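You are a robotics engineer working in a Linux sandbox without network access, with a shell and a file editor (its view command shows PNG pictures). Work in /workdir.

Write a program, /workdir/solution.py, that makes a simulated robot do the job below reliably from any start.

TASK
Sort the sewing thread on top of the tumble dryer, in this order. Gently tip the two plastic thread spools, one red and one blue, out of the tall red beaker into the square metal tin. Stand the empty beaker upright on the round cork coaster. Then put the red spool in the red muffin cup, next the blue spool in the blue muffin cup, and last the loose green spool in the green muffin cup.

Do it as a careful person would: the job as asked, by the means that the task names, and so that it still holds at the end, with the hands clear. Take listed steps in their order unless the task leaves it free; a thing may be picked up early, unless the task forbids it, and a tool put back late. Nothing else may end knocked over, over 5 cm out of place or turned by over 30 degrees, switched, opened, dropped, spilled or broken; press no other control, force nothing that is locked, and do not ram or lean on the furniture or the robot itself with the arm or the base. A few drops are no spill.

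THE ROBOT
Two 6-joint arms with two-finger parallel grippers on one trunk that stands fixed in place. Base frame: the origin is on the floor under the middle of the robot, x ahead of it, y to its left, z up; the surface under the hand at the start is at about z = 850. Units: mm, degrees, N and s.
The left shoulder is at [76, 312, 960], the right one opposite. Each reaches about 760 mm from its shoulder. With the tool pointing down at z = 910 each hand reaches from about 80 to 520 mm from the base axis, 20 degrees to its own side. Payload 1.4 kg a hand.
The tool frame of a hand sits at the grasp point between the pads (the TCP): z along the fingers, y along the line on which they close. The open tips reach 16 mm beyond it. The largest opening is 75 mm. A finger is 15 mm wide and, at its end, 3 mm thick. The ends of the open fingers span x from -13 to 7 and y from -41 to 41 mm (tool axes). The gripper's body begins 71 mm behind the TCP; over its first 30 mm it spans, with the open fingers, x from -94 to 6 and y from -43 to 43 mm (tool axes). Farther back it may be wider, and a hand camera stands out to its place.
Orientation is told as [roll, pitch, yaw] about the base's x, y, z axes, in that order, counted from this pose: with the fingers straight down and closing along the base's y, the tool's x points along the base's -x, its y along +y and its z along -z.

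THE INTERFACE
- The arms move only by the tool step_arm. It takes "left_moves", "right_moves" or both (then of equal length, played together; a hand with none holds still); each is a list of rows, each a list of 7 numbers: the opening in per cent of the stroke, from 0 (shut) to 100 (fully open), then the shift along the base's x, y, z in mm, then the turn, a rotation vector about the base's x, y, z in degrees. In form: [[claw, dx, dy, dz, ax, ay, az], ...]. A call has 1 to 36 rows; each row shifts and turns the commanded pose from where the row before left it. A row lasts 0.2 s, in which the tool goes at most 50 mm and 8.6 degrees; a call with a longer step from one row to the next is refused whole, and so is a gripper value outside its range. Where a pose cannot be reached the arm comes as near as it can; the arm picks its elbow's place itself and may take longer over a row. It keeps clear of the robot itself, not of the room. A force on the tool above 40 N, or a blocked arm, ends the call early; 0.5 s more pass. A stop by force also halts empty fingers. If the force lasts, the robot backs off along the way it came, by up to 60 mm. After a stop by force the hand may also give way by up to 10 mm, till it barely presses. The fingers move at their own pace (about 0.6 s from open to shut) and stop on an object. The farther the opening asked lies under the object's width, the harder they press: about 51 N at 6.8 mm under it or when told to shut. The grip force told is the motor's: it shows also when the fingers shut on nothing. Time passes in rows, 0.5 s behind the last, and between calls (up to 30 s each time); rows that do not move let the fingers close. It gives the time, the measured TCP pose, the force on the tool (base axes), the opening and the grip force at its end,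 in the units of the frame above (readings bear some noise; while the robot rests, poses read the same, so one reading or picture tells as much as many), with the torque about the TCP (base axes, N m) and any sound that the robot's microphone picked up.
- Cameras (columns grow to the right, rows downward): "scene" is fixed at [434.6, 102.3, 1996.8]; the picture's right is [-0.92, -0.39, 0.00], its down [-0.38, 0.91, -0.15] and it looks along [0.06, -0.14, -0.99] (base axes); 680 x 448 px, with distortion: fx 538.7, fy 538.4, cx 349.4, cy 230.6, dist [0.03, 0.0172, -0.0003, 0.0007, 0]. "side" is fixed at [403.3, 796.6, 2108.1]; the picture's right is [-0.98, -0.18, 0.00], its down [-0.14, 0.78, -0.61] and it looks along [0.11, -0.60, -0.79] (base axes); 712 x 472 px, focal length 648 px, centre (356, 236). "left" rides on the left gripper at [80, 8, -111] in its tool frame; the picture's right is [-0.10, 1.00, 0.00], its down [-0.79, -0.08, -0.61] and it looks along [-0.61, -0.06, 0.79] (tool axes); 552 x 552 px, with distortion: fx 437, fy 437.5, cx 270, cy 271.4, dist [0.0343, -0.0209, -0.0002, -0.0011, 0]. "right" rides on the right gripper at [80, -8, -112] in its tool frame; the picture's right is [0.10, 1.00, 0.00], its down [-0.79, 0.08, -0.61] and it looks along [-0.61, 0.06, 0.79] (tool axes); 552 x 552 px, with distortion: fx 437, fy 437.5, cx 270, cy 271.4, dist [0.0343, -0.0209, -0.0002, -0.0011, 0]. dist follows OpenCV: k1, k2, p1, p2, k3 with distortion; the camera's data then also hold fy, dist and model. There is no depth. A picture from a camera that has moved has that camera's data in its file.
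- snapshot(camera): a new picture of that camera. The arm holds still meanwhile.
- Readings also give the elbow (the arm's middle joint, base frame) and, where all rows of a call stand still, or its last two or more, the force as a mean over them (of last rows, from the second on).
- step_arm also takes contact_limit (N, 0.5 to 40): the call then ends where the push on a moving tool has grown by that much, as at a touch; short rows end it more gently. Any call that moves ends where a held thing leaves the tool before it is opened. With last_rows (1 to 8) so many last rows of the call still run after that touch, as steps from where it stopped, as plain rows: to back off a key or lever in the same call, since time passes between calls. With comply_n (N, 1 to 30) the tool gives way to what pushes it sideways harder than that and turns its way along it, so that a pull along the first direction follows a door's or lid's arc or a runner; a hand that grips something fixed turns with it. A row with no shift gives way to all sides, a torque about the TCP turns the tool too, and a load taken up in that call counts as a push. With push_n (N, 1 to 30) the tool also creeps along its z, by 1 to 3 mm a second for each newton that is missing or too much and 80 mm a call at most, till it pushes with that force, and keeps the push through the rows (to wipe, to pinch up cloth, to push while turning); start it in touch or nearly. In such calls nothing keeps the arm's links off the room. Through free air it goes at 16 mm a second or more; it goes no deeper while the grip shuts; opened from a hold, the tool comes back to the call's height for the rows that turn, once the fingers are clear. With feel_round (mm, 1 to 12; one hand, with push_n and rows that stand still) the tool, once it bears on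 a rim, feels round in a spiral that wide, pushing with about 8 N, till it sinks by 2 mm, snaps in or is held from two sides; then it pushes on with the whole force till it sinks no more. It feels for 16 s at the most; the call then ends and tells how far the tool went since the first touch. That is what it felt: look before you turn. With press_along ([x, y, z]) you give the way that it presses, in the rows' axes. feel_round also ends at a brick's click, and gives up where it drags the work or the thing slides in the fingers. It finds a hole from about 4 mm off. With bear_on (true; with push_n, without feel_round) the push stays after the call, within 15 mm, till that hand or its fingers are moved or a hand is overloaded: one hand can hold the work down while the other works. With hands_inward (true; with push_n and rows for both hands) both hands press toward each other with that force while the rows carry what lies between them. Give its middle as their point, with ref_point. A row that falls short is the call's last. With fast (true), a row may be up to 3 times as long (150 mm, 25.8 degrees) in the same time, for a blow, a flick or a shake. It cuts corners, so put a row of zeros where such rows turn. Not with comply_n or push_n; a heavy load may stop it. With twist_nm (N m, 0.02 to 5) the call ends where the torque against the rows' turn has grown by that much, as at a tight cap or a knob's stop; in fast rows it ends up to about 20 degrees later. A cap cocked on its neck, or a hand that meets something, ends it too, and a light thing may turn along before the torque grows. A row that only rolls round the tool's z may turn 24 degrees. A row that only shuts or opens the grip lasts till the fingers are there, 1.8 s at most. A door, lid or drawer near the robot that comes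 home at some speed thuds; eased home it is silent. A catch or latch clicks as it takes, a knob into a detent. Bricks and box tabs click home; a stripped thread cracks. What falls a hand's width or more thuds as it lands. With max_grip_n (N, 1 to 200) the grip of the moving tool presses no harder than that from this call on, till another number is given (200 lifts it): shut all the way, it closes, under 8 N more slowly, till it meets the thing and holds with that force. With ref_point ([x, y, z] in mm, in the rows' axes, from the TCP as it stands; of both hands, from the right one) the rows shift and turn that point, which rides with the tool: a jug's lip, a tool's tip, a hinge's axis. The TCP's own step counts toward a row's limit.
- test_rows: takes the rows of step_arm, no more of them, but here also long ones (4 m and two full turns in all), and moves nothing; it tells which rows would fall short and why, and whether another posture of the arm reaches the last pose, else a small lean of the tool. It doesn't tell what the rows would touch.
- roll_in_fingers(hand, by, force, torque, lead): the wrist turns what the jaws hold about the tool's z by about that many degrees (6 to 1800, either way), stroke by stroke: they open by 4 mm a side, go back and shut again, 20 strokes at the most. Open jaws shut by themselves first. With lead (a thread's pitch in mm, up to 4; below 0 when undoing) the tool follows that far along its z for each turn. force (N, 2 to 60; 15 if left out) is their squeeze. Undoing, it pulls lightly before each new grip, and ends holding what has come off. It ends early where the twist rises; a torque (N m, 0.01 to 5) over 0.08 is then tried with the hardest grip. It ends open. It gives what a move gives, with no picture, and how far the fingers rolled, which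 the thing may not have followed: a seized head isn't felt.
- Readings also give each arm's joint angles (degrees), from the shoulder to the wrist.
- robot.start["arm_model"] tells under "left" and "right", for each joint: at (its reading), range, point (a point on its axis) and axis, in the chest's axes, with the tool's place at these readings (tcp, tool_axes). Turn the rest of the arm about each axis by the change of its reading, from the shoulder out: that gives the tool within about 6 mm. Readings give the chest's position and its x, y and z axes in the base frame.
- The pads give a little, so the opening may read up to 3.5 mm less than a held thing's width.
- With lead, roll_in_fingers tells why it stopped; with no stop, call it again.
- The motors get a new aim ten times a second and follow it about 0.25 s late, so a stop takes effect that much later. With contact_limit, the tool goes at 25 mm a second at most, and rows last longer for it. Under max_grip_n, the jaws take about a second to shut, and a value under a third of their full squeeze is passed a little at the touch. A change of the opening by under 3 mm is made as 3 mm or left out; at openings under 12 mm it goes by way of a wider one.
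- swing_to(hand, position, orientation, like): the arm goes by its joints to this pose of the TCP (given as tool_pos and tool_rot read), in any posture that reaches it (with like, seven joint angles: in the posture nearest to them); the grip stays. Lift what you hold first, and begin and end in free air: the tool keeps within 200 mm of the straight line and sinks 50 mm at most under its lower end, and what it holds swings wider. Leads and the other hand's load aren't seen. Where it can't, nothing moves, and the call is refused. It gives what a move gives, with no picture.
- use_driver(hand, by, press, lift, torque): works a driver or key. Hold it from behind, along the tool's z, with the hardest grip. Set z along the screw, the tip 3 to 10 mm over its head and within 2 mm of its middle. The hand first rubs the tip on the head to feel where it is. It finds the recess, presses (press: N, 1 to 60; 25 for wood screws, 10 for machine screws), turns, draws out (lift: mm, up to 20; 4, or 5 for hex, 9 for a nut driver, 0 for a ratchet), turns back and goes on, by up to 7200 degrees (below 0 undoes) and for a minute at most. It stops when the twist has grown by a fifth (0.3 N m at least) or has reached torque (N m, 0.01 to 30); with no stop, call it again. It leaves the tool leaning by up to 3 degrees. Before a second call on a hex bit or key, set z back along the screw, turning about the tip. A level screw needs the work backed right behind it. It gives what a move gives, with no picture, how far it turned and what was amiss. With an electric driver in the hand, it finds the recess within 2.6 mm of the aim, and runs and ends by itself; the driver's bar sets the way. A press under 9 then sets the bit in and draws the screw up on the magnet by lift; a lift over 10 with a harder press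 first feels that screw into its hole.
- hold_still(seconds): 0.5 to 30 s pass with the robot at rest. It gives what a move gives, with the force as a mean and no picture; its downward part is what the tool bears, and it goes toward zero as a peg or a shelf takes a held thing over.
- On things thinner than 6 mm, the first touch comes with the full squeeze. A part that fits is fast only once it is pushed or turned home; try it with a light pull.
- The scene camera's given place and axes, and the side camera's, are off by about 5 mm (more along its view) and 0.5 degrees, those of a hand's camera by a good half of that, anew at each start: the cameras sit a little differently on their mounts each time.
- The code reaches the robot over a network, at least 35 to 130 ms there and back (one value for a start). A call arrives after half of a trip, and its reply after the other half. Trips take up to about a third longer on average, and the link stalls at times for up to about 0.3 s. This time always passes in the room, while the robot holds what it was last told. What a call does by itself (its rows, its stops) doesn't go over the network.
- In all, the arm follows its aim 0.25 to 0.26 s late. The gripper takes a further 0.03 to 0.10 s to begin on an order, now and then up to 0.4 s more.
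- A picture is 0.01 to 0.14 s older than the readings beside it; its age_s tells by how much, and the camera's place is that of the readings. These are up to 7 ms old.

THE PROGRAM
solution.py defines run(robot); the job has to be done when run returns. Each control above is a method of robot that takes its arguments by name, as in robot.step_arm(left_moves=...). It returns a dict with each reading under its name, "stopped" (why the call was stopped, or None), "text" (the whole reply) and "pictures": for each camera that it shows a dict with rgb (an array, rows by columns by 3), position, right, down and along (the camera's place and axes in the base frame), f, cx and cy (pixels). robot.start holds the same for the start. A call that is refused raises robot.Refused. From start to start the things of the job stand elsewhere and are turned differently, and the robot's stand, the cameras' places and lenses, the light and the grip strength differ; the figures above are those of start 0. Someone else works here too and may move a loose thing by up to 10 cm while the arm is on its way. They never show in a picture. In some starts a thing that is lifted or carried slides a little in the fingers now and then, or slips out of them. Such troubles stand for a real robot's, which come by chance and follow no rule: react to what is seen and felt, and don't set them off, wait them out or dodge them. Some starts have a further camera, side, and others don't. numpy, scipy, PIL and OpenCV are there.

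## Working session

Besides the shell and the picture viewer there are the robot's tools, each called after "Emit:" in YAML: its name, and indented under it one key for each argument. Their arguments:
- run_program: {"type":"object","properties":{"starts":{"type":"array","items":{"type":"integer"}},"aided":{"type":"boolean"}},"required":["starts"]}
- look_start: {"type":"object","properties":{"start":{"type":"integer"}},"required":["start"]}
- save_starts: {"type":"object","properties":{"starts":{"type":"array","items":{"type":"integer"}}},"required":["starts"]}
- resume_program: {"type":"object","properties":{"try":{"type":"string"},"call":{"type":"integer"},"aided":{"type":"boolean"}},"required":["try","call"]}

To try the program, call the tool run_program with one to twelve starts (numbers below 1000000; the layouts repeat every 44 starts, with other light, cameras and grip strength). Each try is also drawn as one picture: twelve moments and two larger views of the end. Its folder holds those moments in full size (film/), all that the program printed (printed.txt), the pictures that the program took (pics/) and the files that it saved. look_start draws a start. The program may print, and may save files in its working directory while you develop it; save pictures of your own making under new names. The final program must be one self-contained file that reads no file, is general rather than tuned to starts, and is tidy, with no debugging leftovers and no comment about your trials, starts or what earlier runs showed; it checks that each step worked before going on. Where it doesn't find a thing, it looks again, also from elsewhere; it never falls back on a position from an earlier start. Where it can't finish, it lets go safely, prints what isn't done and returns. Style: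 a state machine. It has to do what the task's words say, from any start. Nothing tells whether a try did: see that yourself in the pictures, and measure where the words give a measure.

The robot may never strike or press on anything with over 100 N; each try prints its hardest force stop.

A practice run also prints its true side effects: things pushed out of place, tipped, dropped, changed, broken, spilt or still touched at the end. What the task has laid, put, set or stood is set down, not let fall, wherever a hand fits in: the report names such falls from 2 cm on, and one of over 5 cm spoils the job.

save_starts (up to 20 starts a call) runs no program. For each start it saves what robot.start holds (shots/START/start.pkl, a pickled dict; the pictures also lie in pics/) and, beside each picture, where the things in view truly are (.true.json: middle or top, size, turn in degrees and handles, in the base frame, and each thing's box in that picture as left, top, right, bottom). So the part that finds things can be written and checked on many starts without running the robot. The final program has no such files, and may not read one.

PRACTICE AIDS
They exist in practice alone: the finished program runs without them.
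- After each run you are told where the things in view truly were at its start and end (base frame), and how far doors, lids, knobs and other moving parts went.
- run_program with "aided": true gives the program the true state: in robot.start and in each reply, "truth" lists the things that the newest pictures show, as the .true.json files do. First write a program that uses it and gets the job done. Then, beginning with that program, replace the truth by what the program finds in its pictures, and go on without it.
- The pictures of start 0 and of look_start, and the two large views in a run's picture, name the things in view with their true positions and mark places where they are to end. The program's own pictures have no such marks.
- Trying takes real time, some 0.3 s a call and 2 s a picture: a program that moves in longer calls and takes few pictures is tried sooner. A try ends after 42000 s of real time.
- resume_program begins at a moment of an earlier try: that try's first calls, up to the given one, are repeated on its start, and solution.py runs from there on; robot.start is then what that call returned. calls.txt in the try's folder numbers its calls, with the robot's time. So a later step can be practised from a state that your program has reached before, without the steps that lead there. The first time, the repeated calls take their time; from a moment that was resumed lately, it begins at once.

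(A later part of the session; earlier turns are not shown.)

```bash
cd /workdir; cat src/p5*.py src/p6*.py
```

```text
# ----------------------------------------------------------------------------------------------
# Moving an arm with soft joints
# ----------------------------------------------------------------------------------------------

# A pace is the greatest step of a row, in mm and in degrees.
BRISK, STEADY, GENTLE, RAKING, TIPPING = (36.0, 7.0), (20.0, 5.0), (7.0, 2.5), (4.0, 2.0), (4.0, 1.2)
USUAL_TRAIL = np.array([0.22, 0.58, 0.48, 0.38, 0.33, 0.32])


class Setback(Exception):
    """A step did not go as planned, and the state machine has to take stock."""


def dense(knots, spacing=0.6):
    """Joint angles along a path that is straight in the joints between the knots."""
    return along(knots, spacing)


class Arm:
    """Drives one arm along joint paths, leading each joint by as much as it trails its command."""

    def __init__(self, robot, scene, hand):
        self.robot, self.scene, self.hand = robot, scene, hand
        self.command = read_pose(robot.start, hand)
        self.lead = np.zeros(6)
        self.trail = {1: USUAL_TRAIL.copy(), -1: -USUAL_TRAIL}
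        self.held, self.hold = None, None
        self.note(robot.start)
        self.claw = min(100.0, 100.0 * self.gap / STROKE)

    def note(self, reply):
        self.joints = read_joints(reply, self.hand)
        self.gap = float(reply[self.hand + "_finger_gap"])

    @property
    def pose(self):
        return self.scene.tool(self.hand, self.joints)

    def is_at(self, joints):
        miss = step_between(tool_pose(self.hand, self.joints), tool_pose(self.hand, joints))
        return norm(miss[:3]) < 16 and norm(miss[3:]) < 5

    def is_behind(self, joints):
        """Whether the tool comes to the pose of the joint angles by going straight ahead."""
        miss = step_between(np.eye(4), inverse(tool_pose(self.hand, self.joints)) @ tool_pose(self.hand, joints))
        return norm(miss[:2]) < 14 and -10 < miss[2] < 110 and norm(miss[3:]) < 5

    def balls(self, gap=None, touch=0.0):
        """The hand and what it holds, which may sink into other things by touch."""
        balls = hand_balls(self.gap if gap is None else gap)
        return np.vstack([balls, held_balls(self.held.kind, self.hold, -touch)]) if self.held else balls

    def send(self, poses, **options):
        """Commands the poses, one to a row; raises Setback if the robot stops short."""
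        for first in range(0, len(poses), 36):
            batch = [self.command, *poses[first:first + 36]]
            rows = [[self.claw, *step_between(a, b).tolist()] for a, b in zip(batch, batch[1:])]
            reply = self.robot.step_arm(**{self.hand + "_moves": rows}, **options)
            self.note(reply)
            self.command = batch[-1]
            trouble = reply.get("stopped") or next((key for key in reply if "out of reach" in key), None)
            if trouble:
                self.command, self.lead = read_pose(reply, self.hand), np.zeros(6)
                raise Setback(f"the {self.hand} arm stopped: {trouble}")

    def follow(self, knots, pace=BRISK, free=True, **options):
        """Eases along a path of joint angles; in free air it learns how far the joints trail."""
        start = self.joints
        path = dense([start, *knots])
        poses = tool_pose(self.hand, path)
        turns = Rotation.from_matrix(poses[1:, :3, :3] @ np.swapaxes(poses[:-1, :3, :3], 1, 2)).magnitude()
        effort = np.maximum(norm(np.diff(origin(poses), axis=0)) / pace[0], np.degrees(turns) / pace[1])
        done = np.r_[0.0, np.cumsum(effort + 1e-9)]
        speed = np.minimum(np.arange(1, int(done[-1]) + 4), 3.0)
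        speed = np.minimum(speed, speed[::-1])
        speed = np.insert(speed, len(speed) // 2, [speed.max()] * int(speed.sum() < speed.max() * done[-1]))
        stops = np.cumsum(speed) / speed.sum() * done[-1]
        aims = np.stack([np.interp(stops, done, angles) for angles in path.T], -1)
        anchor, way, commands = start.copy(), np.zeros(6), []
        for i, joints in enumerate(aims):
            ahead = aims[min(i + 1, len(aims) - 1)] - anchor
            going = np.abs(ahead) > 0.05
            way, anchor = np.where(going, np.sign(ahead), way), np.where(going, joints, anchor)
            lead = np.select([way > 0, way < 0], [self.trail[1], self.trail[-1]], self.lead)
            commands.append(joints + lead)
        self.send(self.bridged(tool_pose(self.hand, np.array(commands))), **options)
        self.lead = commands[-1] - self.joints
        if free:
            surprise = np.clip(self.lead - lead, -1.0, 1.0)
            for direction, trail in self.trail.items():
                trail += surprise * np.select([way == direction, way == -direction], [1.0, 0.4], 0.0)
                np.clip(trail, -2.5, 2.5, out=trail)

    def bridged(self, poses):
        """The poses, with more between any two that lie too far apart for one row."""
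        result = [self.command]
        for pose in poses:
            start = result[-1]
            step = step_between(start, pose)
            count = int(max(norm(step[:3]) / 48.0, norm(step[3:]) / 8.3)) + 1
            for share in np.arange(1, count + 1) / count:
                between = nudge(step * share)
                between[:3, :3], between[:3, 3] = between[:3, :3] @ start[:3, :3], origin(between) + origin(start)
                result.append(between)
        return result[1:]

    def settle(self, joints, within, free=True):
        """Corrects the arm until its tool is within some mm of where the joint angles put it."""
        for _ in range(4 if free else 1):
            miss = step_between(tool_pose(self.hand, self.joints), tool_pose(self.hand, joints))
            if norm(miss[:3]) < within and norm(miss[3:]) < within:
                break
            self.follow([joints], GENTLE, free)

    def wait(self, seconds):
        self.note(self.robot.hold_still(seconds=seconds))

    def open(self, gap=STROKE):
        self.claw = min(100.0, 100.0 * gap / STROKE)
        self.send([self.command] * 2)

    def close(self, force):
        self.claw = 0.0
        self.send([self.command] * 5, max_grip_n=force)


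# ----------------------------------------------------------------------------------------------
# Planning: clear paths, viewpoints, grips, the pour and places to set things down
# ----------------------------------------------------------------------------------------------

AMPLE, BATCH = 30.0, 400
COUNTER_HEIGHT = 66.0
# Heights are known best, so room above a floor counts several times; a lying spool rolls aside.
FLOOR_EASE, SHOVE = 4.0, 6.0
GRIP_DEPTH, RELEASE, PRESS, RAKE_STROKE = 6.0, 6.0, 2.5, 28.0
RUN_OUT, RUN_WORTH, SLIDING_TILT = 150.0, 0.25, 112.0
RAISE = np.array([0.0, -1.0, 0.0, 1.0, 0.0, 0.0])
Move = namedtuple("Move", "pose joints way sequel room merit gap")


class Planner:
    """Chooses among many candidate poses by reach, clearance and merit."""

    def __init__(self, scene):
        self.scene = scene
        self.outlooks = {}

    def room_at(self, points, radii, skip=()):
        """Distance of balls from the top, the counter beside it and the things, up to AMPLE."""
        height = points[..., 2] - TOP - radii
        counter = outside(self.scene.counter_edge - points[..., 1], points[..., 2] - TOP - COUNTER_HEIGHT)
        room = np.minimum(np.minimum(FLOOR_EASE * height, counter - radii), AMPLE)
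        radii = np.broadcast_to(radii, room.shape)
        for thing in self.scene.things:
            if thing.located and thing not in skip:
                pose = self.scene.pose(thing)
                corners = moved(pose, SKETCH[thing.kind])
                gaps = np.maximum(corners.min(0) - points, points - corners.max(0))
                near = np.maximum(np.maximum(gaps[..., 0], gaps[..., 1]), gaps[..., 2]) < np.maximum(room, 0) + radii
                local = moved(inverse(pose), points[near])
                distance = distance_to(thing.kind, local) - radii[near]
                if thing is self.scene.tin:
                    distance = np.minimum(distance, np.maximum(FLOOR_EASE * (height[near] - TIN_WALL), beyond_tin_wall(local)))
                elif thing.kind == "spool" and thing.lying:
                    shoved = distance_to("spool", np.abs(local) + [0.0, SHOVE, 0.0]) - radii[near]
                    distance = np.maximum(distance, np.minimum(0.3 * shoved, shoved))
                room[near] = np.minimum(room[near], distance)
        return room

    def room(self, arm, joints, balls, skip=()):
        """Least clearance of the hand, its load and the forearm at each set of joint angles."""
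        hand = moved(self.scene.tool(arm.hand, joints), balls[:, :3])
        _, elbow, forearm, wrist, _ = map(origin, arm_frames(arm.hand, joints))
        links = np.stack([(elbow + forearm) / 2, (elbow + 3 * forearm) / 4, forearm, wrist], -2)
        radii = np.r_[balls[:, 3], np.full(4, 48.0)]
        return self.room_at(np.concatenate([hand, links], -2), radii, skip).min(-1)

    def route(self, arm, goal, gap=None):
        """The shortest clear path to a goal among those that rise first and sink last, or None."""
        balls = arm.balls(gap)

        def raised(joints):
            """The joints raised by each of some amounts for which the way up is clear, with the room there."""
            least = min(self.room(arm, joints[None], balls)[0] - 2.0, 6.0)
            found = []
            for lift in (0, 4, 8, 13, 20, 30, 42):
                higher = np.clip(joints + lift * RAISE, np.minimum(JOINT_LOW, joints), np.maximum(JOINT_HIGH, joints))
                room = self.room(arm, dense([found[-1][1] if found else joints, higher], 1.0), balls)
                if room.min() < least:
                    break
                found.append((lift, higher, room[-1] - 1.0))
            return found

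        pairs = [(up, down) for up in raised(arm.joints) for down in raised(goal)]
        for (_, a, room_a), (_, b, room_b) in sorted(pairs, key=lambda pair: pair[0][0] + pair[1][0]):
            path = dense([a, b], 1.2)
            tool = origin(tool_pose(arm.hand, path))
            need = np.minimum(room_a + 0.25 * norm(tool - tool[0]), room_b + 0.25 * norm(tool - tool[-1]))
            if (self.room(arm, path, balls) >= np.minimum(need, 20.0)).all():
                return [a, b, goal]
        return None

    def way_out(self, arm, offsets, skip=()):
        """Joint angles at the first of some offsets of the tool to which the way is as clear as any."""
        joints, possible = self.scene.joints(arm.hand, shift(np.array(offsets)) @ arm.pose)
        goals = [*joints[possible], arm.joints + 6 * RAISE]
        rooms = [self.room(arm, dense([arm.joints, goal], 0.5), arm.balls(), skip).clip(None, 5.0) for goal in goals]
        scores = [room.min() + room[len(room) // 3:].min() - 0.3 * rank for rank, room in enumerate(rooms)]
        return goals[np.argmax(scores)]

    def moves(self, arm, poses, merit, balls, need, entries=None, sequel=(), skip=(), enough=10.0, gap=None):
        """Yields the poses that can be had, best first.

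        Each comes with the first clear way in among entries(pose), which are chains of offsets,
        and with the joint angles for the offsets of the sequel, which has to be clear as well.
        """
        joints, reachable = self.scene.joints(arm.hand, poses)
        cramped = ramp(np.minimum(joints - JOINT_LOW, JOINT_HIGH - joints), 6.0, 0.0).sum(-1)
        lined_up = ramp(norm(norm(poses[:, :3, :3] - arm.pose[:3, :3])), 0.14, 0.07)
        merit = merit - 1.5 * cramped - 0.01 * norm(joints - arm.joints) + 2.0 * lined_up
        order = np.flatnonzero(reachable)
        order = order[np.argsort(-merit[order])]
        waiting = []
        for first in range(0, len(order), BATCH):
            batch = order[first:first + BATCH]
            batch = batch[self.room(arm, joints[batch], balls[::-7], skip) >= need]
            room = self.room(arm, joints[batch], balls, skip)
            waiting += [(merit[i] + min(r, enough), i, r) for i, r in zip(batch, room) if r >= need]
            waiting.sort()
            rivals = merit[order[first + BATCH]] + enough if first + BATCH < len(order) else -np.inf
            while waiting and waiting[-1][0] >= rivals:
                worth, index, clearance = waiting.pop()
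                for entry in entries(poses[index]) if entries else [[0 * UP]]:
                    way, possible = self.scene.joints(arm.hand, shift(np.array([*entry, 0 * UP, *sequel])) @ poses[index])
                    if possible.all() and self.room(arm, dense(way), balls, skip).min() >= min(clearance - 1, need + 2):
                        yield Move(poses[index], joints[index], way[:len(entry)], way[len(entry) + 1:], clearance, worth, gap)
                        break

    def sight_room(self, cameras, target):
        """How far the lines from a target to some cameras keep from whatever else might hide it."""
        rays = target + unit(cameras - target)[:, None] * np.arange(25.0, 140.0, 4.0)[:, None]
        aimed_at = [thing for thing in self.scene.things if thing.located and thing is not self.scene.tin
                    and norm(self.scene.spot(thing) - target[:2]) < 10]
        return self.room_at(rays, 0.0, aimed_at).min(-1)

    def lookout(self, arm, move, thing):
        """Joint angles at or somewhat behind a move's entry from which the hand's camera sees a spool."""
        if thing.kind != "spool":
            return move.way[0]
        entry, target = self.scene.tool(arm.hand, move.way[0]), origin(self.scene.pose(thing))
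        poses = entry @ shift(0.0, 0.0, np.arange(0.0, -101.0, -20.0))
        joints, possible = self.scene.joints(arm.hand, poses)
        clear = self.room(arm, joints, arm.balls(move.gap)) > min(move.room, 3.0)
        usable = np.cumprod(possible & clear)
        view = self.sight_room(origin(poses @ self.scene.eye(arm.hand)), target).clip(None, 11.0)
        return joints[np.argmax(usable * (view + 20 - 0.3 * np.arange(len(poses))))]

    def viewpoints(self, arm, target, distance, avoid=()):
        """Places from which the hand's camera has a target in the free upper half of its picture."""
        heading, pitch, roll, away = grid(np.arange(-45, 46, 15), np.arange(40, 91, 8), [-35, 0, 35],
                                          distance * np.array([0.85, 1.0, 1.2, 1.5, 1.9]))
        eye = self.scene.eye(arm.hand)
        turned = aim(bearing(arm.hand, target) + heading, pitch, roll)
        sight = moved(turned, eye[:3, :3].T[2:] - 0.22 * eye[:3, :3].T[1:2])[:, 0]
        cameras = target - unit(sight) * away[:, None]
        poses = shift(cameras - origin(turned @ eye)) @ turned
        steep = np.degrees(np.arcsin(-unit(sight)[:, 2]))
        merit = (0.25 * np.minimum(steep, 55) - 12 * np.abs(np.log(away / distance)) - 0.02 * np.abs(roll)
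                 + 0.6 * np.minimum(self.sight_room(cameras, target), 18))
        for earlier in avoid:
            merit -= 20 * ramp(norm(cameras - earlier), 130.0, 30.0)
< truncated lines 274-309 >
...TOP))
        return TOP + heights + margin

    def pours(self, arm, tilts):
        """Yields joint paths that roll the held beaker through the tilts over the tin, its lip low."""
        relief, balls, tin = self.relief(7.0), arm.balls(), self.scene.pose(self.scene.tin)
        big = balls[balls[:, 3] > 0]
        points = np.vstack([balls[::2, :3], (big[:, None, :3] + 0.7 * big[:, None, 3:] * CUBE).reshape(-1, 3)])

        def lowered(turned, lip, spot):
            """Tool poses with the lip over the spot and as low as there is room for, and the lip's height."""
            poses = shift(spot - np.einsum("...ij,...j->...i", turned[..., :3, :3], lip)) @ turned
            placed = moved(poses, points)
            cells = ((placed[..., :2] + [1.0, 701.0]) / 2).astype(int).clip(0, np.array(relief.shape) - 1)
            rise = (relief[cells[..., 0], cells[..., 1]] - placed[..., 2]).max(-1)
            return shift(rise[..., None] * UP) @ poses, rise

        heading, pitch, way = grid(bearing(arm.hand, origin(tin)) + np.arange(-72, 73, 8), np.arange(-5, 41, 5), [-1, 1])
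        rolls = np.arange(0.0, 181.0, 2.0)
        reached = np.maximum.accumulate(tilt(aim(0.0, pitch[:, None], way[:, None] * rolls) @ arm.hold), 1)
        rolls = way[:, None] * np.array([np.interp(tilts, row, rolls) for row in reached])
        turned = aim(heading[:, None], pitch[:, None], rolls)[reached[:, -1] > tilts[-1]]
        beaker = turned[:, -1] @ arm.hold
        lips = moved(arm.hold, BEAKER_HEIGHT * UP - BEAKER_MOUTH * unit(beaker[:, 2, :3] * [1, 1, 0]))
        which, across, down = grid(np.arange(len(turned)), np.arange(-56, 57, 14), np.arange(-56, 57, 14))
        spots = moved(tin, np.c_[across, down, 0 * across])
        fan = moved(turn(2, [-25, 0, 25]), unit(beaker[which, :3, 2] * [1, 1, 0]) @ tin[:3, :3])[..., :2]
        run = ((TIN_HALF - np.sign(fan) * np.c_[across, down]) / (np.abs(fan) + 1e-6)).min(-1).clip(None, RUN_OUT).mean(0)
        ends = spots + 60 * unit(beaker[which, :3, 2] * [1, 1, 0])
        reach = norm(ends[:, :2] - arm_foot("right")[:2])
        hopeful = run > 0.6 * RUN_OUT
        which, spots, run, reach = which[hopeful], spots[hopeful], run[hopeful], reach[hopeful]
        poses, last = lowered(turned[which, -1], lips[which], spots)
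        early = lowered(turned[which, np.searchsorted(tilts, SLIDING_TILT)], lips[which], spots)[1]
        joints, reachable = self.scene.joints(arm.hand, poses)
        merit = (RUN_WORTH * run - 0.4 * np.maximum(early, last) - 0.1 * last - 0.15 * np.maximum(reach - 570, 0)
                 - 0.03 * np.abs(joints[:, 4] - 90))
        for i in np.argsort(-merit)[reachable[np.argsort(-merit)]][:300]:
            poses, rise = lowered(turned[which[i]], lips[which[i]], spots[i])
            spare = np.maximum.accumulate((rise + 15 * ramp(tilts, 100, 60))[::-1])[::-1] - rise
            joints, reachable = self.scene.joints(arm.hand, shift(spare[:, None] * UP) @ poses)
            if reachable.all():
                yield joints

    def tin_shift(self, reach):
        """The shift that brings the tin's middle nearest to a reach from the right arm, as far as there is room."""
        scene, foot = self.scene, arm_foot("right") * [1, 1, 0]
        pose = scene.pose(scene.tin)
        others = [thing for thing in scene.things if thing.located and not scene.in_tin(thing)]
        front = min([pose[0, 3] - 40, *(moved(scene.pose(thing), SKETCH[thing.kind])[:, 0].min() for thing in others)])
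        inside = [thing for thing in scene.things if thing not in others]
        shifts = ring(1.0, 0.0, 36)[:, None] * np.arange(0.0, 261.0, 10.0)[:, None]
        room = self.room_at(moved(pose, tin_rim(20.0)) + shifts[..., None, :], 0.0, inside).min(-1)
        middles = origin(pose) * [1, 1, 0] + shifts
        free = np.cumprod((room >= np.minimum(room[:, :1] - 0.5, 14.0)) & (middles[..., 0] >= front + 40), 1)
        cost = np.maximum(norm(middles - foot) - reach, 0) + 0.3 * norm(shifts) + 0.5 * np.abs(shifts[..., 1]) + 1e3 * (1 - free)
        return shifts.reshape(-1, 3)[cost.argmin()]

    def tin_drags(self, arm, offset):
        """Pinches on the tin's wall by which it can be slid by an offset."""
        pose = self.scene.pose(self.scene.tin)
        wall, place, way, pitch = grid([0, 90, 180, 270], np.arange(-75, 76, 15), [90, -90], np.arange(34, 83, 6))
        poses = pose @ turn(2, wall) @ shift(TIN_HALF - TIN_WALL / 2, place, TIN_HEIGHT - 8.0) @ aim(way, pitch)
        lever = np.abs(np.cross(unit(offset), origin(poses) - origin(pose))[:, 2])
        for move in self.moves(arm, poses, -0.03 * lever, hand_balls(30.0), 4.0, gap=30.0, enough=8.0,
                               entries=lambda at: steep_entries(at, 50.0, 28.0)):
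            path, possible = self.scene.joints(arm.hand, shift(along([0 * UP, offset], 12.0)) @ move.pose)
            riders = [thing for thing in self.scene.things if self.scene.in_tin(thing)]
            if possible.all() and self.room(arm, path, hand_balls(0.0), riders).min() > 3.0:
                yield move._replace(sequel=path)

    def spool_grips(self, arm, spool, cup):
        """Yields grips on a spool, best first, rated also by how low they can let it go in a cup."""
        pose, yaw = self.scene.pose(spool), self.scene.belief[spool.name][2]
        floor = moved(pose, SKETCH["spool"])[:, 2].min()
        inward = 8 * unit((origin(self.scene.pose(self.scene.tin)) - origin(pose)) * [1, 1, 0])
        inward *= self.scene.in_tin(spool)
        lengthwise = np.array([1.0, 0.0, 0.0]) if spool.lying else UP

        def tool(heading, pitch, slide, skew=0.0, lean=0.0, side=0.0):
            return (shift(origin(pose)) @ turn(2, heading) @ shift(np.multiply.outer(slide, lengthwise)) @ turn(2, skew)
                    @ turn(0, lean) @ aim(0.0, pitch) @ shift(0.0, side, -GRIP_DEPTH))

        def grips(width, gap, headings, pitches, slides, skews=(0,), leans=(0,), sides=(0,)):
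            outlooks = np.array([[self.outlook(arm, cup, seated(inverse(tool(headings[0], pitch, slide)) @ pose), width)
                                  for slide in slides] for pitch in pitches])
            heading, skew, lean, side, i, j = grid(headings, skews, leans, sides, range(len(pitches)), range(len(slides)))
            poses = tool(heading, np.array(pitches)[i], np.array(slides)[j], skew, lean, side)
            between = np.array(grid([-7.0, 7.0], np.linspace(-gap / 2, gap / 2, 11), [16.0])).T
            rise = np.maximum(floor + 2.0 - moved(poses, between * [1, 1 + 6 / gap, 1])[..., 2].min(-1), 0.0)
            poses = shift(rise[:, None] * UP) @ poses
            shallow = rise * (1.0 if width == thick else 0.5)
            merit = (outlooks[i, j] - 0.05 * np.abs(lean) - 0.08 * np.abs(skew) - 0.1 * np.abs(side) - 0.15 * shallow
                     - 0.5 * np.maximum(shallow - 4, 0) - 0.06 * np.abs(np.array(slides)[j]))
            usable = (self.room_at(moved(poses, between), 0.0, [spool]).min(-1) > 0) & (shallow < 8) & np.isfinite(merit)
            return self.moves(arm, poses[usable], merit[usable], hand_balls(gap), -0.5, enough=6.0, gap=gap,
                              entries=lambda at: [[far + inward, near] for far, near in steep_entries(at, 48.0, 22.0)])

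        thick, long = 2 * SPOOL_FLANGE, 2 * SPOOL_HALF
        if spool.lying:
            pitches, slides, lengthways = np.arange(42, 92, 7), (-6, 0, 6), (yaw, yaw + 180)
            kinds = [grips(thick, thick + 18, lengthways, pitches, slides, (-24, -12, 0, 12, 24), (-10, 0, 10), (-4, 0, 4)),
                     grips(thick, thick + 8, lengthways, pitches, slides, (-20, -10, 0, 10, 20), (-20, -10, 0, 10, 20),
                           (-6, -4, -2, 0, 2, 4, 6)),
                     grips(long, long + 14, (yaw + 90, yaw - 90), pitches, (0,), (-16, -8, 0, 8, 16), (-10, 0, 10), (-3, 0, 3))]
        else:
            headings = bearing(arm.hand, origin(pose)) + np.arange(-90, 91, 15)
            kinds = [grips(thick, gap, headings, np.arange(36, 91, 9), (1, 6, 11)) for gap in (thick + 22, thick + 10)]
        return merge(*kinds, key=lambda move: -move.merit)

    def outlook(self, arm, cup, hold, width):
        """The merit of the best drop into a cup with a given hold; remembered while the cup stays."""
        spot, known = self.outlooks.get(cup, (np.inf, {}))
        if norm(self.scene.spot(cup) - spot) > 8:
            spot, known = self.outlooks[cup] = self.scene.spot(cup), {}
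        key = (*origin(hold).round(), *np.round(20 * hold[:3, 2] * np.sign(hold[:3, 2] @ [0.1, 1, 1])))
        if key not in known:
            known[key] = next((move.merit for move in self.cup_drops(arm, cup, hold, width, rough=True)), -np.inf)
        return known[key]

    def cup_drops(self, arm, cup, hold, width, rough=False):
        """Poses that hold a spool just above a cup's floor, with room to open the fingers."""
        floor = origin(self.scene.pose(cup)) + CUP_FLOOR * UP
        heading, pitch, roll = grid(bearing(arm.hand, floor) + np.array([0] if rough else [-30, -15, 0, 15, 30]),
                                    np.arange(6, 85, 6), np.arange(-60, 61, 30 if rough else 15))
        turned = aim(heading, pitch, roll)
        skin = moved(turned @ hold, SKIN["spool"])
        middle = origin(turned @ hold)
        low = np.average(skin, 1, np.broadcast_to(np.exp(-skin[..., 2:] / 12), skin.shape))
        anchor = np.c_[(middle + low)[:, :2] / 2, skin[..., 2].min(-1)]
        which, height, short = grid(np.arange(len(turned)), [3, 6, 9, 13, 17, 22, 28, 35], [0, 4, 8])
        back = unit((arm_foot(arm.hand) - floor) * [1, 1, 0])
        poses = shift(floor + height[:, None] * UP + short[:, None] * back - anchor[which]) @ turned[which]
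        slant = np.minimum(tilt(turned @ hold), 180 - tilt(turned @ hold))
        rest = SPOOL_FLANGE + (SPOOL_HALF - SPOOL_FLANGE) * ramp(slant, 30, 15)
        fall = poses[:, 2, 3] + (middle[:, 2] - rest)[which] - floor[2]
        merit = -0.2 * fall - 0.5 * np.maximum(fall - 15, 0) - 0.03 * np.abs(roll[which]) - 0.5 * short
        balls = np.vstack([hand_balls(width + RELEASE), held_balls("spool", hold, -1.5)])
        return self.moves(arm, poses, merit, balls, 2.0, entries=lambda at: steep_entries(at, 38.0, 18.0), enough=4.0)

    def freedom(self, spool):
        """Mean free distance round a spool, less what it lies beyond the right arm's easy reach."""
        middle, rays, steps = origin(self.scene.pose(spool)), ring(1.0, 0.0, 16), np.arange(0.0, 57.0, 2.0)
        extent = ((moved(self.scene.pose(spool), SKETCH["spool"]) - middle) @ rays.T).max(0)
        blocked = self.room_at(middle + rays[:, None] * steps[:, None], 0.0, [spool]) < 1.0
        free = np.where(blocked.any(1), steps[blocked.argmax(1)] - extent, AMPLE).clip(None, AMPLE)
        return free.mean() - 0.2 * max(norm(middle[:2] - arm_foot("right")[:2]) - 600, 0)

    def rake_ways(self, wanted, spools):
        """Spools and directions in which raking them gives the wanted spool more freedom, with that gain."""
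        def worth():
            return sum(self.freedom(spool) * (1.0 if spool is wanted else 0.4) for spool in spools)

        belief, now, found = self.scene.belief, worth(), []
        for spool in spools:
            block, place = belief.blocks[spool.name], belief[spool.name]
            for way in moved(turn(2, place[2]), ring(1.0, 0.0, 4 if spool.lying else 8)):
                gains = []
                for share in (0.4, 1.0):
                    belief.mean[block[:2]] = place[:2] + share * RAKE_STROKE * way[:2]
                    gains.append(worth() - now)
                belief.mean[block] = place
                if min(gains) > 0.3:
                    found.append((np.mean(gains), spool, way))
        return sorted(found, key=lambda option: -option[0])

    def rakes(self, arm, spool, way):
        """Yields poses from which a fingertip, set behind or on a spool, takes it along a direction."""
        pose = self.scene.pose(spool)
        floor, summit = np.sort(moved(pose, SKETCH["spool"])[:, 2])[[0, -1]]

        def top(points):
            x, y, z = np.moveaxis(moved(inverse(pose), points), -1, 0)
            if not spool.lying:
                return np.where(np.hypot(x, y) < SPOOL_FLANGE + 1, summit, floor + 8)
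            radius = np.where(np.abs(z) > SPOOL_HALF - 3, SPOOL_FLANGE, SPOOL_WAIST)
            flank = pose[2, 3] + np.sqrt(np.maximum(radius**2 - y**2, 0))
            return np.where((np.abs(y) < radius) & (np.abs(z) < SPOOL_HALF + 1), flank, floor + 8)

        def entries(at, gap):
            over = max(summit + 3 - moved(at, np.vstack(fingers(gap)))[:, 2].min(), 6.0)
            return [[far + 8 * way, near] for far, near in steep_entries(at, over + 24, over)]

        def strokes(gap, finger):
            heading, pitch, lean = grid(bearing(arm.hand, origin(pose)) + np.arange(-75, 76, 12.5), np.arange(38, 87, 8),
                                        np.arange(-24, 25, 12))
            turned = turn(2, heading) @ turn(0, lean) @ aim(0.0, pitch)
            which, behind, beside = grid(np.arange(len(turned)), [1, 3, 5, 7, 9, 11, 15, 19, 25], [-7, 0, 7])
            corner = moved(turned, np.array([[7.0, finger * gap / 2, 16.0]]))[which, 0]
            poses = shift(origin(pose) - np.outer(behind, way) + np.outer(beside, np.cross(UP, way)) - corner) @ turned[which]
            reachable = self.scene.joints(arm.hand, poses)[1]
            poses, lean = poses[reachable], lean[which][reachable]
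            tips = moved(poses, np.vstack(fingers(gap))[np.tile(FINGER[:, 2] > 6, 2)])
            heights = np.array([(top(tips + ahead * way) - tips[..., 2]).max(-1) for ahead in (0, 3, 6, 10)])
            touching = tips[..., 2].min(-1) + heights > floor + 9
            catch = heights.max(0) - heights[0]
            merit = 1.3 * np.minimum(catch, 7.0) + np.minimum(heights[1:] - heights[0], 0.0).mean(0) - 0.03 * np.abs(lean)
            usable = touching.any(0) & (merit > -2.0)
            poses = shift(np.outer(heights[0] - PRESS, UP)) @ poses
            return self.moves(arm, poses[usable], merit[usable], hand_balls(gap), -1.0, lambda at: entries(at, gap),
                              [RAKE_STROKE * way, RAKE_STROKE * way + 30 * UP], [spool], enough=3.0, gap=gap)

        return merge(strokes(38.0, 1), strokes(38.0, -1), strokes(0.0, 0), key=lambda move: -move.merit)


def steep_entries(pose, far, near):
    """Ways in from straight above, else from farther and farther back along the fingers."""
    return [np.outer([far, near], unit(UP - back * pose[:3, 2])) for back in (0.0, 0.4, 1.2)]


def seated(hold):
    """A spool's pose in the tool frame once the pads have centred it and squared it up."""
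    axis = hold[:3, 2] * ([0, 1, 0] if abs(hold[1, 2]) > 0.75 else [1, 0, 1])
    return shift(origin(hold) * [1, 0, 1]) @ turn(2, np.degrees(np.arctan2(axis[1], axis[0]))) @ turn(
        1, np.degrees(np.arccos(unit(axis)[2])))
```

```bash
cd /workdir; cat src/p7*.py
```

```text
# ----------------------------------------------------------------------------------------------
# The job
# ----------------------------------------------------------------------------------------------

GRIP_N = {"beaker": 25.0, "spool": 15.0, "tin": 40.0}
HELD_WIDTHS = {"beaker": [(56.0, 74.0)], "spool": [(18.0, 29.5), (34.0, 42.0)]}
POUR_TILTS = (124.0, 140.0, 156.0)
TIN_TOO_FAR, TIN_NEAR = 655.0, 585.0
HOME = np.array([285.0, 300.0, TOP + 200.0])
SEARCH_SPOTS = np.array(grid([470.0, 690.0], [-260.0, 0.0, 240.0])).T
MOST_SETBACKS, MOST_RAKES = 14, 9


class Job:
    """The state machine. Each state is a method that does one step and returns the next state."""

    def __init__(self, robot):
        self.robot = robot
        self.scene = Scene(robot.start)
        self.planner = Planner(self.scene)
        self.arms = {hand: Arm(robot, self.scene, hand) for hand in SIDE}
        self.left, self.right = self.arms["left"], self.arms["right"]
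        self.fixed_cameras = [name for name in robot.start["pictures"] if name not in SIDE]
        self.poured, self.sorted = False, set()
        self.tin_offset = np.zeros(3)
        self.taken_by = {}
        self.count = Counter()

    def run(self):
        state = self.survey
        while state:
            try:
                state = state()
            except (Setback, self.robot.Refused) as trouble:
                print("Setback:", trouble)
                self.count["setbacks"] += 1
                if state != self.give_up:
                    state = self.recover if self.count["setbacks"] <= MOST_SETBACKS else self.give_up
                elif self.count["setbacks"] > MOST_SETBACKS + 4:
                    state = self.report

    # What is left to do ------------------------------------------------------------------------

    @property
    def colour(self):
        """The colour of the next spool to sort, or None."""
        return next((colour for colour in COLOURS if colour not in self.sorted), None)

    def beaker_is_home(self):
        scene = self.scene
        return (scene.beaker.located and scene.coaster.located and not scene.beaker.missing
                and norm(scene.spot(scene.beaker) - scene.spot(scene.coaster)) < COASTER_RADIUS - BEAKER_FOOT - 2)

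    # Looking -----------------------------------------------------------------------------------

    def look(self, camera):
        """Takes a picture and returns the things that it shows."""
        picture = Picture(self.robot.snapshot(camera=camera)["pictures"][camera])
        arm = self.arms.get(camera)
        if arm and arm.held and not self.scene.review_hold(camera, picture, arm):
            thing = arm.held
            self.drop_from_mind(arm)
            raise Setback(f"the {thing.name} is not in the hand")
        return self.scene.update(camera, picture, self.arms)

    def inspect(self, arm, target, distance, avoid=()):
        """Looks at a point with a hand's camera; returns the things seen."""
        for move in islice(self.planner.viewpoints(arm, target, distance, avoid), 10):
            if self.travel(arm, move.joints, None if arm.held else STROKE):
                return self.look(arm.hand)
        return []

    def examine(self, arm, thing, distance):
        """Looks at a thing from near by, and from elsewhere if that doesn't show it."""
        places = []
        for _ in range(3):
            self.find(thing)
            if thing in self.inspect(arm, origin(self.scene.pose(thing)), distance, places):
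                return
            places.append(origin(arm.pose @ self.scene.eye(arm.hand)))
        self.find(thing)

    def seek(self, thing, spots):
        """Looks for a thing with all cameras, then over each spot; returns whether it was seen."""
        for arm in self.arms.values():
            self.park(arm)
        if any(thing in self.look(name) for name in [*self.fixed_cameras, *SIDE]):
            return True
        for spot in spots:
            for arm in sorted(self.arms.values(), key=lambda arm: norm(spot - arm_foot(arm.hand)[:2])):
                if not arm.held and norm(spot - arm_foot(arm.hand)[:2]) < 780:
                    if thing in self.inspect(arm, np.r_[spot, TOP], 340.0):
                        return True
                    self.park(arm)
        return False

    def find(self, thing):
        """Makes sure that a thing's place is known."""
        if thing.located and not thing.missing:
            return
        last = self.scene.spot(thing) if thing.located else thing.hint
        spots = SEARCH_SPOTS if last is None else [last, *sorted(SEARCH_SPOTS, key=lambda spot: norm(spot - last))]
        if not self.seek(thing, spots):
            self.count["setbacks"] += 3
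            raise Setback(f"the {thing.name} is nowhere to be seen")

    def confirm(self, arm, thing):
        """Checks from where the hand is that a thing is still in its place, or finds it anew."""
        if not any(thing in self.look(name) for name in [arm.hand, *self.fixed_cameras]):
            self.find(thing)

    # Moving ------------------------------------------------------------------------------------

    def travel(self, arm, joints, gap=None):
        """Goes by a clear route, if there is one, and sets an empty hand's opening on the way."""
        other = self.right if arm is self.left else self.left
        if origin(tool_pose(arm.hand, joints))[0] > HOME[0] + 30:
            self.park(other)
        route = self.planner.route(arm, joints, max(arm.gap, gap or 0.0))
        if route is None:
            return False
        if gap is not None:
            arm.claw = 100.0 * gap / STROKE
        arm.follow(route, STEADY if arm.held else BRISK)
        return True

    def park(self, arm):
        """Takes a hand up and back to its own side, from where its camera overlooks the top."""
        side = SIDE[arm.hand]
        home = solve_joints(arm.hand, shift(HOME * [1, side, 1]) @ aim(-25.0 * side, 45.0 if arm.held else 66.0))[0]
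        if not arm.is_at(home) and not self.travel(arm, home, None if arm.held else STROKE):
            arm.follow([np.clip(arm.joints + 20 * RAISE, JOINT_LOW, JOINT_HIGH), home], STEADY)

    def back_off(self, arm, length, skip=()):
        """Leaves a tight place upwards, or back along the fingers where that is clearer."""
        ways = [way[0] for way in steep_entries(arm.pose, length, 0.0)]
        arm.follow([self.planner.way_out(arm, ways, skip)], GENTLE)

    def line_up(self, arm, thing, plan):
        """Goes before the best move that plan() yields, until a look from there confirms it; None if none."""
        looked = False
        for _ in range(6):
            for move in islice(plan(), 10):
                lookout = self.planner.lookout(arm, move, thing)
                if looked and (arm.is_at(lookout) or arm.is_behind(move.way[0])):
                    if move.gap is not None and abs(move.gap - arm.gap) > 3:
                        arm.open(move.gap)
                    return move
                if self.travel(arm, lookout, move.gap):
                    break
            else:
                return None
            arm.settle(lookout, 4.0)
            self.confirm(arm, thing)
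            looked = True
        raise Setback(f"the place of the {thing.name} doesn't settle")

    def go_in(self, arm, move):
        """Follows a move's way in, truing the arm up before the last stretch; returns the height missed."""
        arm.follow(move.way[:1], GENTLE)
        arm.settle(move.way[0], 2.5)
        if len(move.way) > 1:
            arm.follow(move.way[1:], GENTLE)
        arm.settle(move.way[-1], 1.2)
        arm.follow([move.joints], GENTLE, free=move.room > 2)
        arm.settle(move.joints, 1.5, free=move.room > 2)
        return arm.pose[2, 3] - move.pose[2, 3]

    def take(self, arm, thing, move):
        """Goes in, grips and lifts a thing, checking by the fingers' gap and by sight that it is held."""
        if self.go_in(arm, move) > 5.0:
            raise Setback(f"something is in the way of the grip on the {thing.name}")
        arm.close(GRIP_N[thing.kind])
        hold = inverse(arm.pose) @ self.scene.pose(thing)
        if not self.has_width(arm, thing):
            raise Setback(f"the fingers missed the {thing.name}")
        arm.held, arm.hold = thing, seated(hold) if thing.kind == "spool" else shift(0.0, -hold[1, 3], 0.0) @ hold
        thing.located, self.taken_by[thing] = False, move
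        self.back_off(arm, 30.0 if thing is self.scene.beaker else 50.0)
        self.check_hold(arm)
        self.look(arm.hand)

    def has_width(self, arm, thing):
        return any(low < arm.gap < high for low, high in HELD_WIDTHS[thing.kind])

    def check_hold(self, arm):
        if not self.has_width(arm, arm.held):
            raise Setback(f"the {arm.held.name} has slipped out of the fingers")

    def drop_from_mind(self, arm):
        self.scene.lose(arm.held, origin(arm.pose))
        arm.held = None

    def slide_tin(self, offset):
        """Pinches the tin's wall and slides it along the top; returns whether a hand could do so."""
        scene, tin = self.scene, self.scene.tin
        best = {arm: next(self.planner.tin_drags(arm, offset), None) for arm in self.arms.values() if not arm.held}
        arm = max((arm for arm in best if best[arm]), key=lambda arm: best[arm].merit, default=None)
        move = arm and self.line_up(arm, tin, lambda: self.planner.tin_drags(arm, offset))
        if not move:
            return False
        if self.go_in(arm, move) > 8.0:
            raise Setback("something is in the way of the grip on the tin")
        start, riders = scene.spot(tin), [thing for thing in scene.things if scene.in_tin(thing)]
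        arm.close(GRIP_N["tin"])
        gripped = origin(arm.pose)
        try:
            arm.follow(move.sequel, GENTLE, free=False)
            arm.settle(move.sequel[-1], 3.0, free=False)
        finally:
            self.tin_offset += (origin(arm.pose) - gripped) * [1, 1, 0]
            for thing in riders:
                scene.slide(thing, origin(arm.pose) - gripped, 7.0)
        expected = scene.spot(tin)
        arm.open(move.gap)
        self.back_off(arm, 50.0)
        self.park(arm)
        for name in [*self.fixed_cameras, *SIDE]:
            self.look(name)
        self.tin_offset[:2] += scene.spot(tin) - expected
        if norm(scene.spot(tin) - start) < 0.3 * norm(offset):
            raise Setback("the tin did not come along")
        return True

    # States ------------------------------------------------------------------------------------

    def survey(self):
        for name in self.fixed_cameras:
            self.scene.update(name, Picture(self.robot.start["pictures"][name]), self.arms)
        for hand, arm in self.arms.items():
            self.scene.follow_hand(hand, Picture(self.robot.start["pictures"][hand]), arm)
            pose = read_pose(self.robot.start, hand)
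            rises = np.linspace(0.0, max(TOP + 150.0 - pose[2, 3], 0.0), 6)[1:]
            arm.follow(solve_joints(hand, shift(rises[:, None] * UP) @ pose)[0], STEADY)
            self.park(arm)
        for name in [*self.fixed_cameras, *SIDE]:
            self.look(name)
        return self.take_stock

    def take_stock(self):
        """Makes sure that all places are known, and picks the first step that is still to be done."""
        scene = self.scene
        held = [arm.held for arm in self.arms.values()]
        for thing in scene.things:
            if thing.kind != "spool" and thing not in held:
                self.find(thing)
        if self.left.held:
            return self.stand_beaker if self.poured else self.pour
        if not self.poured:
            far = norm(scene.spot(scene.tin) - arm_foot("right")[:2]) > TIN_TOO_FAR
            return self.draw_tin if far and self.count["draws"] < 2 else self.take_beaker
        if self.right.held:
            return self.put_spool
        if not self.beaker_is_home():
            return self.take_beaker
        if self.colour:
            return self.take_spool
        return self.return_tin if norm(self.tin_offset) > 20 and self.count["returns"] < 3 else self.finish

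    def draw_tin(self):
        """Brings a far tin within reach; it is put back at the end."""
        self.count["draws"] += 1
        scene = self.scene
        offset = self.planner.tin_shift(min(TIN_NEAR, norm(scene.spot(scene.tin) - arm_foot("right")[:2]) - 50))
        if norm(offset) > 15:
            self.slide_tin(offset)
        return self.take_stock

    def take_beaker(self):
        arm, beaker = self.left, self.scene.beaker
        self.examine(arm, beaker, 330.0)
        move = self.line_up(arm, beaker, lambda: self.planner.beaker_grips(arm))
        if not move:
            raise Setback("there is no way to grip the beaker")
        self.take(arm, beaker, move)
        return self.take_stock

    def pour(self):
        """Tips the beaker over the tin with its lip low, and checks that both spools have come out."""
        arm, scene = self.left, self.scene
        steepest = POUR_TILTS[min(self.count["pours"], len(POUR_TILTS) - 1)]
        tilts = np.arange(40.0, steepest + 1, 4.0)
        for _ in range(3):
            place, hold = scene.belief["tin"], arm.hold
            path = next((path for path in islice(self.planner.pours(arm, tilts), 10) if self.travel(arm, path[0])), None)
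            if path is None:
                raise Setback("there is no way to tip the beaker over the tin")
            self.confirm(arm, scene.tin)
            if norm(scene.belief["tin"] - place) < 5 and arm.hold is hold:
                break
        else:
            raise Setback("the place of the tin doesn't settle")
        spools = [scene.spools["red"], scene.spools["blue"]]
        self.count["pours"] += 1
        arm.follow(path[tilts <= 96], (12.0, 4.0))
        arm.settle(path[tilts <= 96][-1], 2.0)
        arm.follow(path[tilts > 96], TIPPING)
        arm.wait(1.0)
        self.back_off(arm, 50.0)
        for spool in spools:
            scene.lose(spool, scene.spot(scene.tin))
        self.check_hold(arm)
        self.poured = all(spool.located or self.seek(spool, [scene.spot(scene.tin)]) for spool in spools)
        if not self.poured and self.count["pours"] > len(POUR_TILTS):
            raise Setback("the spools don't come out of the beaker")
        return self.take_stock

    def stand_beaker(self):
        arm, scene = self.left, self.scene
        move = self.line_up(arm, scene.coaster, lambda: self.planner.beaker_stands(
            arm, np.r_[scene.spot(scene.coaster), TOP + COASTER_HEIGHT]))
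        if not move:
            raise Setback("there is no way to stand the beaker on the coaster")
        self.set_beaker_down(move, TOP + COASTER_HEIGHT)
        self.look(arm.hand)
        self.park(arm)
        self.confirm(arm, scene.beaker)
        if not self.beaker_is_home():
            raise Setback("the beaker is not in the middle of the coaster")
        return self.take_stock

    def set_beaker_down(self, move, height):
        arm, beaker = self.left, self.scene.beaker
        self.go_in(arm, move)
        arm.follow([self.scene.joints(arm.hand, shift(-2.0 * UP) @ move.pose)[0]], GENTLE, free=False)
        self.check_hold(arm)
        self.scene.put(beaker, [*origin(arm.pose @ arm.hold)[:2], 0.0], shift(height * UP), 4.0)
        arm.held = None
        arm.open(STROKE)
        back = [-65 * unit(arm.pose[:3, 2] * [1, 1, steep]) for steep in (0.5, 1.0)]
        arm.follow([self.planner.way_out(arm, back, [beaker])], GENTLE)

    def take_spool(self):
        """Picks the next spool up, unless it first has to be freed from a wall or from the other."""
        arm, spool, cup = self.right, self.scene.spools[self.colour], self.scene.cups[self.colour]
        self.examine(arm, spool, 210.0)
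        best = next(self.planner.spool_grips(arm, spool, cup), None)
        wanted = 1.0 - 2.0 * self.count[spool, "rakes"] if self.scene.in_tin(spool) else -np.inf
        if not best or best.merit < wanted:
            return self.free_spool
        move = self.line_up(arm, spool, lambda: self.planner.spool_grips(arm, spool, cup))
        if not move:
            return self.free_spool
        self.take(arm, spool, move)
        return self.put_spool

    def free_spool(self):
        """Rakes a spool, or the one in its way, into the open; else draws the tin nearer."""
        scene, wanted = self.scene, self.scene.spools[self.colour]
        self.count[wanted, "rakes"] += 1
        if self.count[wanted, "rakes"] > MOST_RAKES:
            raise Setback(f"the {wanted.name} can't be freed")
        near = [spool for spool in scene.spools.values() if spool.located and norm(scene.spot(spool) - scene.spot(wanted)) < 70]
        options = []
        for gain, spool, way in self.planner.rake_ways(wanted, near)[:3]:
            for arm, bonus in ((self.right, 2.5), (self.left, 0.0)):
                move = next(self.planner.rakes(arm, spool, way), None)
                if move:
                    options.append((0.7 * gain + min(move.merit, 8.0) + bonus, arm, spool, way))
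        if not options or self.count[wanted, "rakes"] % 4 == 0:
            return self.draw_tin if scene.in_tin(wanted) else self.take_spool
        _, arm, spool, way = max(options, key=lambda option: option[0])
        place = scene.spot(spool)
        move = self.line_up(arm, spool, lambda: self.planner.rakes(arm, spool, way) if norm(scene.spot(spool) - place) < 12 else [])
        if move:
            self.go_in(arm, move._replace(room=0.0))
            arm.follow(move.sequel[:1], RAKING, free=False)
            arm.follow(move.sequel[1:], GENTLE)
            scene.slide(spool, 0.6 * RAKE_STROKE * way, 15.0)
            scene.belief.loosen("tin", [3.0, 3.0, 2.0])
        return self.take_spool

    def put_spool(self):
        """Lowers the held spool into its cup, lets go, and checks that it lies nowhere else."""
        arm, scene, spool = self.right, self.scene, self.right.held
        cup, width = scene.cups[spool.colour], 2 * (SPOOL_FLANGE if arm.gap < 32 else SPOOL_HALF)
        move = self.line_up(arm, cup, lambda: self.planner.cup_drops(arm, cup, arm.hold, width))
        if not move:
            raise Setback(f"there is no way to reach into the {cup.name}")
        self.go_in(arm, move)
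        self.check_hold(arm)
        arm.held = None
        scene.lose(spool, scene.spot(cup))
        arm.open(width + RELEASE)
        arm.follow(move.way[::-1], GENTLE)
        self.inspect(arm, origin(scene.pose(cup)), 230.0)
        if spool.located:
            raise Setback(f"the {spool.name} has missed its cup")
        self.sorted.add(spool.colour)
        spool.sought = False
        return self.take_stock

    def return_tin(self):
        self.count["returns"] += 1
        if not any(self.slide_tin(-share * self.tin_offset) for share in (1.0, 0.85, 0.6)):
            raise Setback("there is no way to put the tin back")
        return self.take_stock

    def finish(self):
        """Takes the hands clear, and looks whether all that was done still holds."""
        for arm in self.arms.values():
            self.park(arm)
        for name in [*self.fixed_cameras, "left"]:
            self.look(name)
        return self.report if self.beaker_is_home() else self.take_stock

    def recover(self):
        """Lets go of anything that isn't properly held, withdraws, and looks round."""
        for arm in self.arms.values():
            arm.wait(0.5)
            if arm.held and not self.has_width(arm, arm.held):
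                self.drop_from_mind(arm)
            if arm.pose[2, 3] < TOP + 130:
                if not arm.held:
                    arm.open(min(max(arm.gap + 8, 34.0), STROKE))
                self.back_off(arm, 60.0)
            self.park(arm)
        for thing in self.scene.things:
            if thing.located:
                self.scene.belief.loosen(thing.name, [3.0, 3.0, 0.0])
        for name in [*self.fixed_cameras, *SIDE]:
            self.look(name)
        return self.take_stock

    def give_up(self):
        """Sets down what is held where it was taken from, and takes the hands clear."""
        for arm in self.arms.values():
            if arm.held and self.has_width(arm, arm.held):
                move = self.taken_by[arm.held]
                self.travel(arm, self.scene.joints(arm.hand, shift(30 * UP) @ move.pose)[0])
                arm.follow([move.joints], GENTLE, free=False)
                arm.held = None
                arm.open(move.gap)
                arm.follow(move.way[::-1], GENTLE)
            arm.held = None
            self.park(arm)
        return self.report

    def report(self):
        left = [] if self.poured else ["the spools are not tipped into the tin"]
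        left += [] if self.beaker_is_home() else ["the beaker is not on the coaster"]
        left += [f"the {colour} spool is not in its cup" for colour in COLOURS if colour not in self.sorted]
        left += [] if norm(self.tin_offset) < 40 else ["the tin is not back in its place"]
        print("Not done: " + "; ".join(left) + "." if left else "Done.")


def run(robot):
    Job(robot).run()
```

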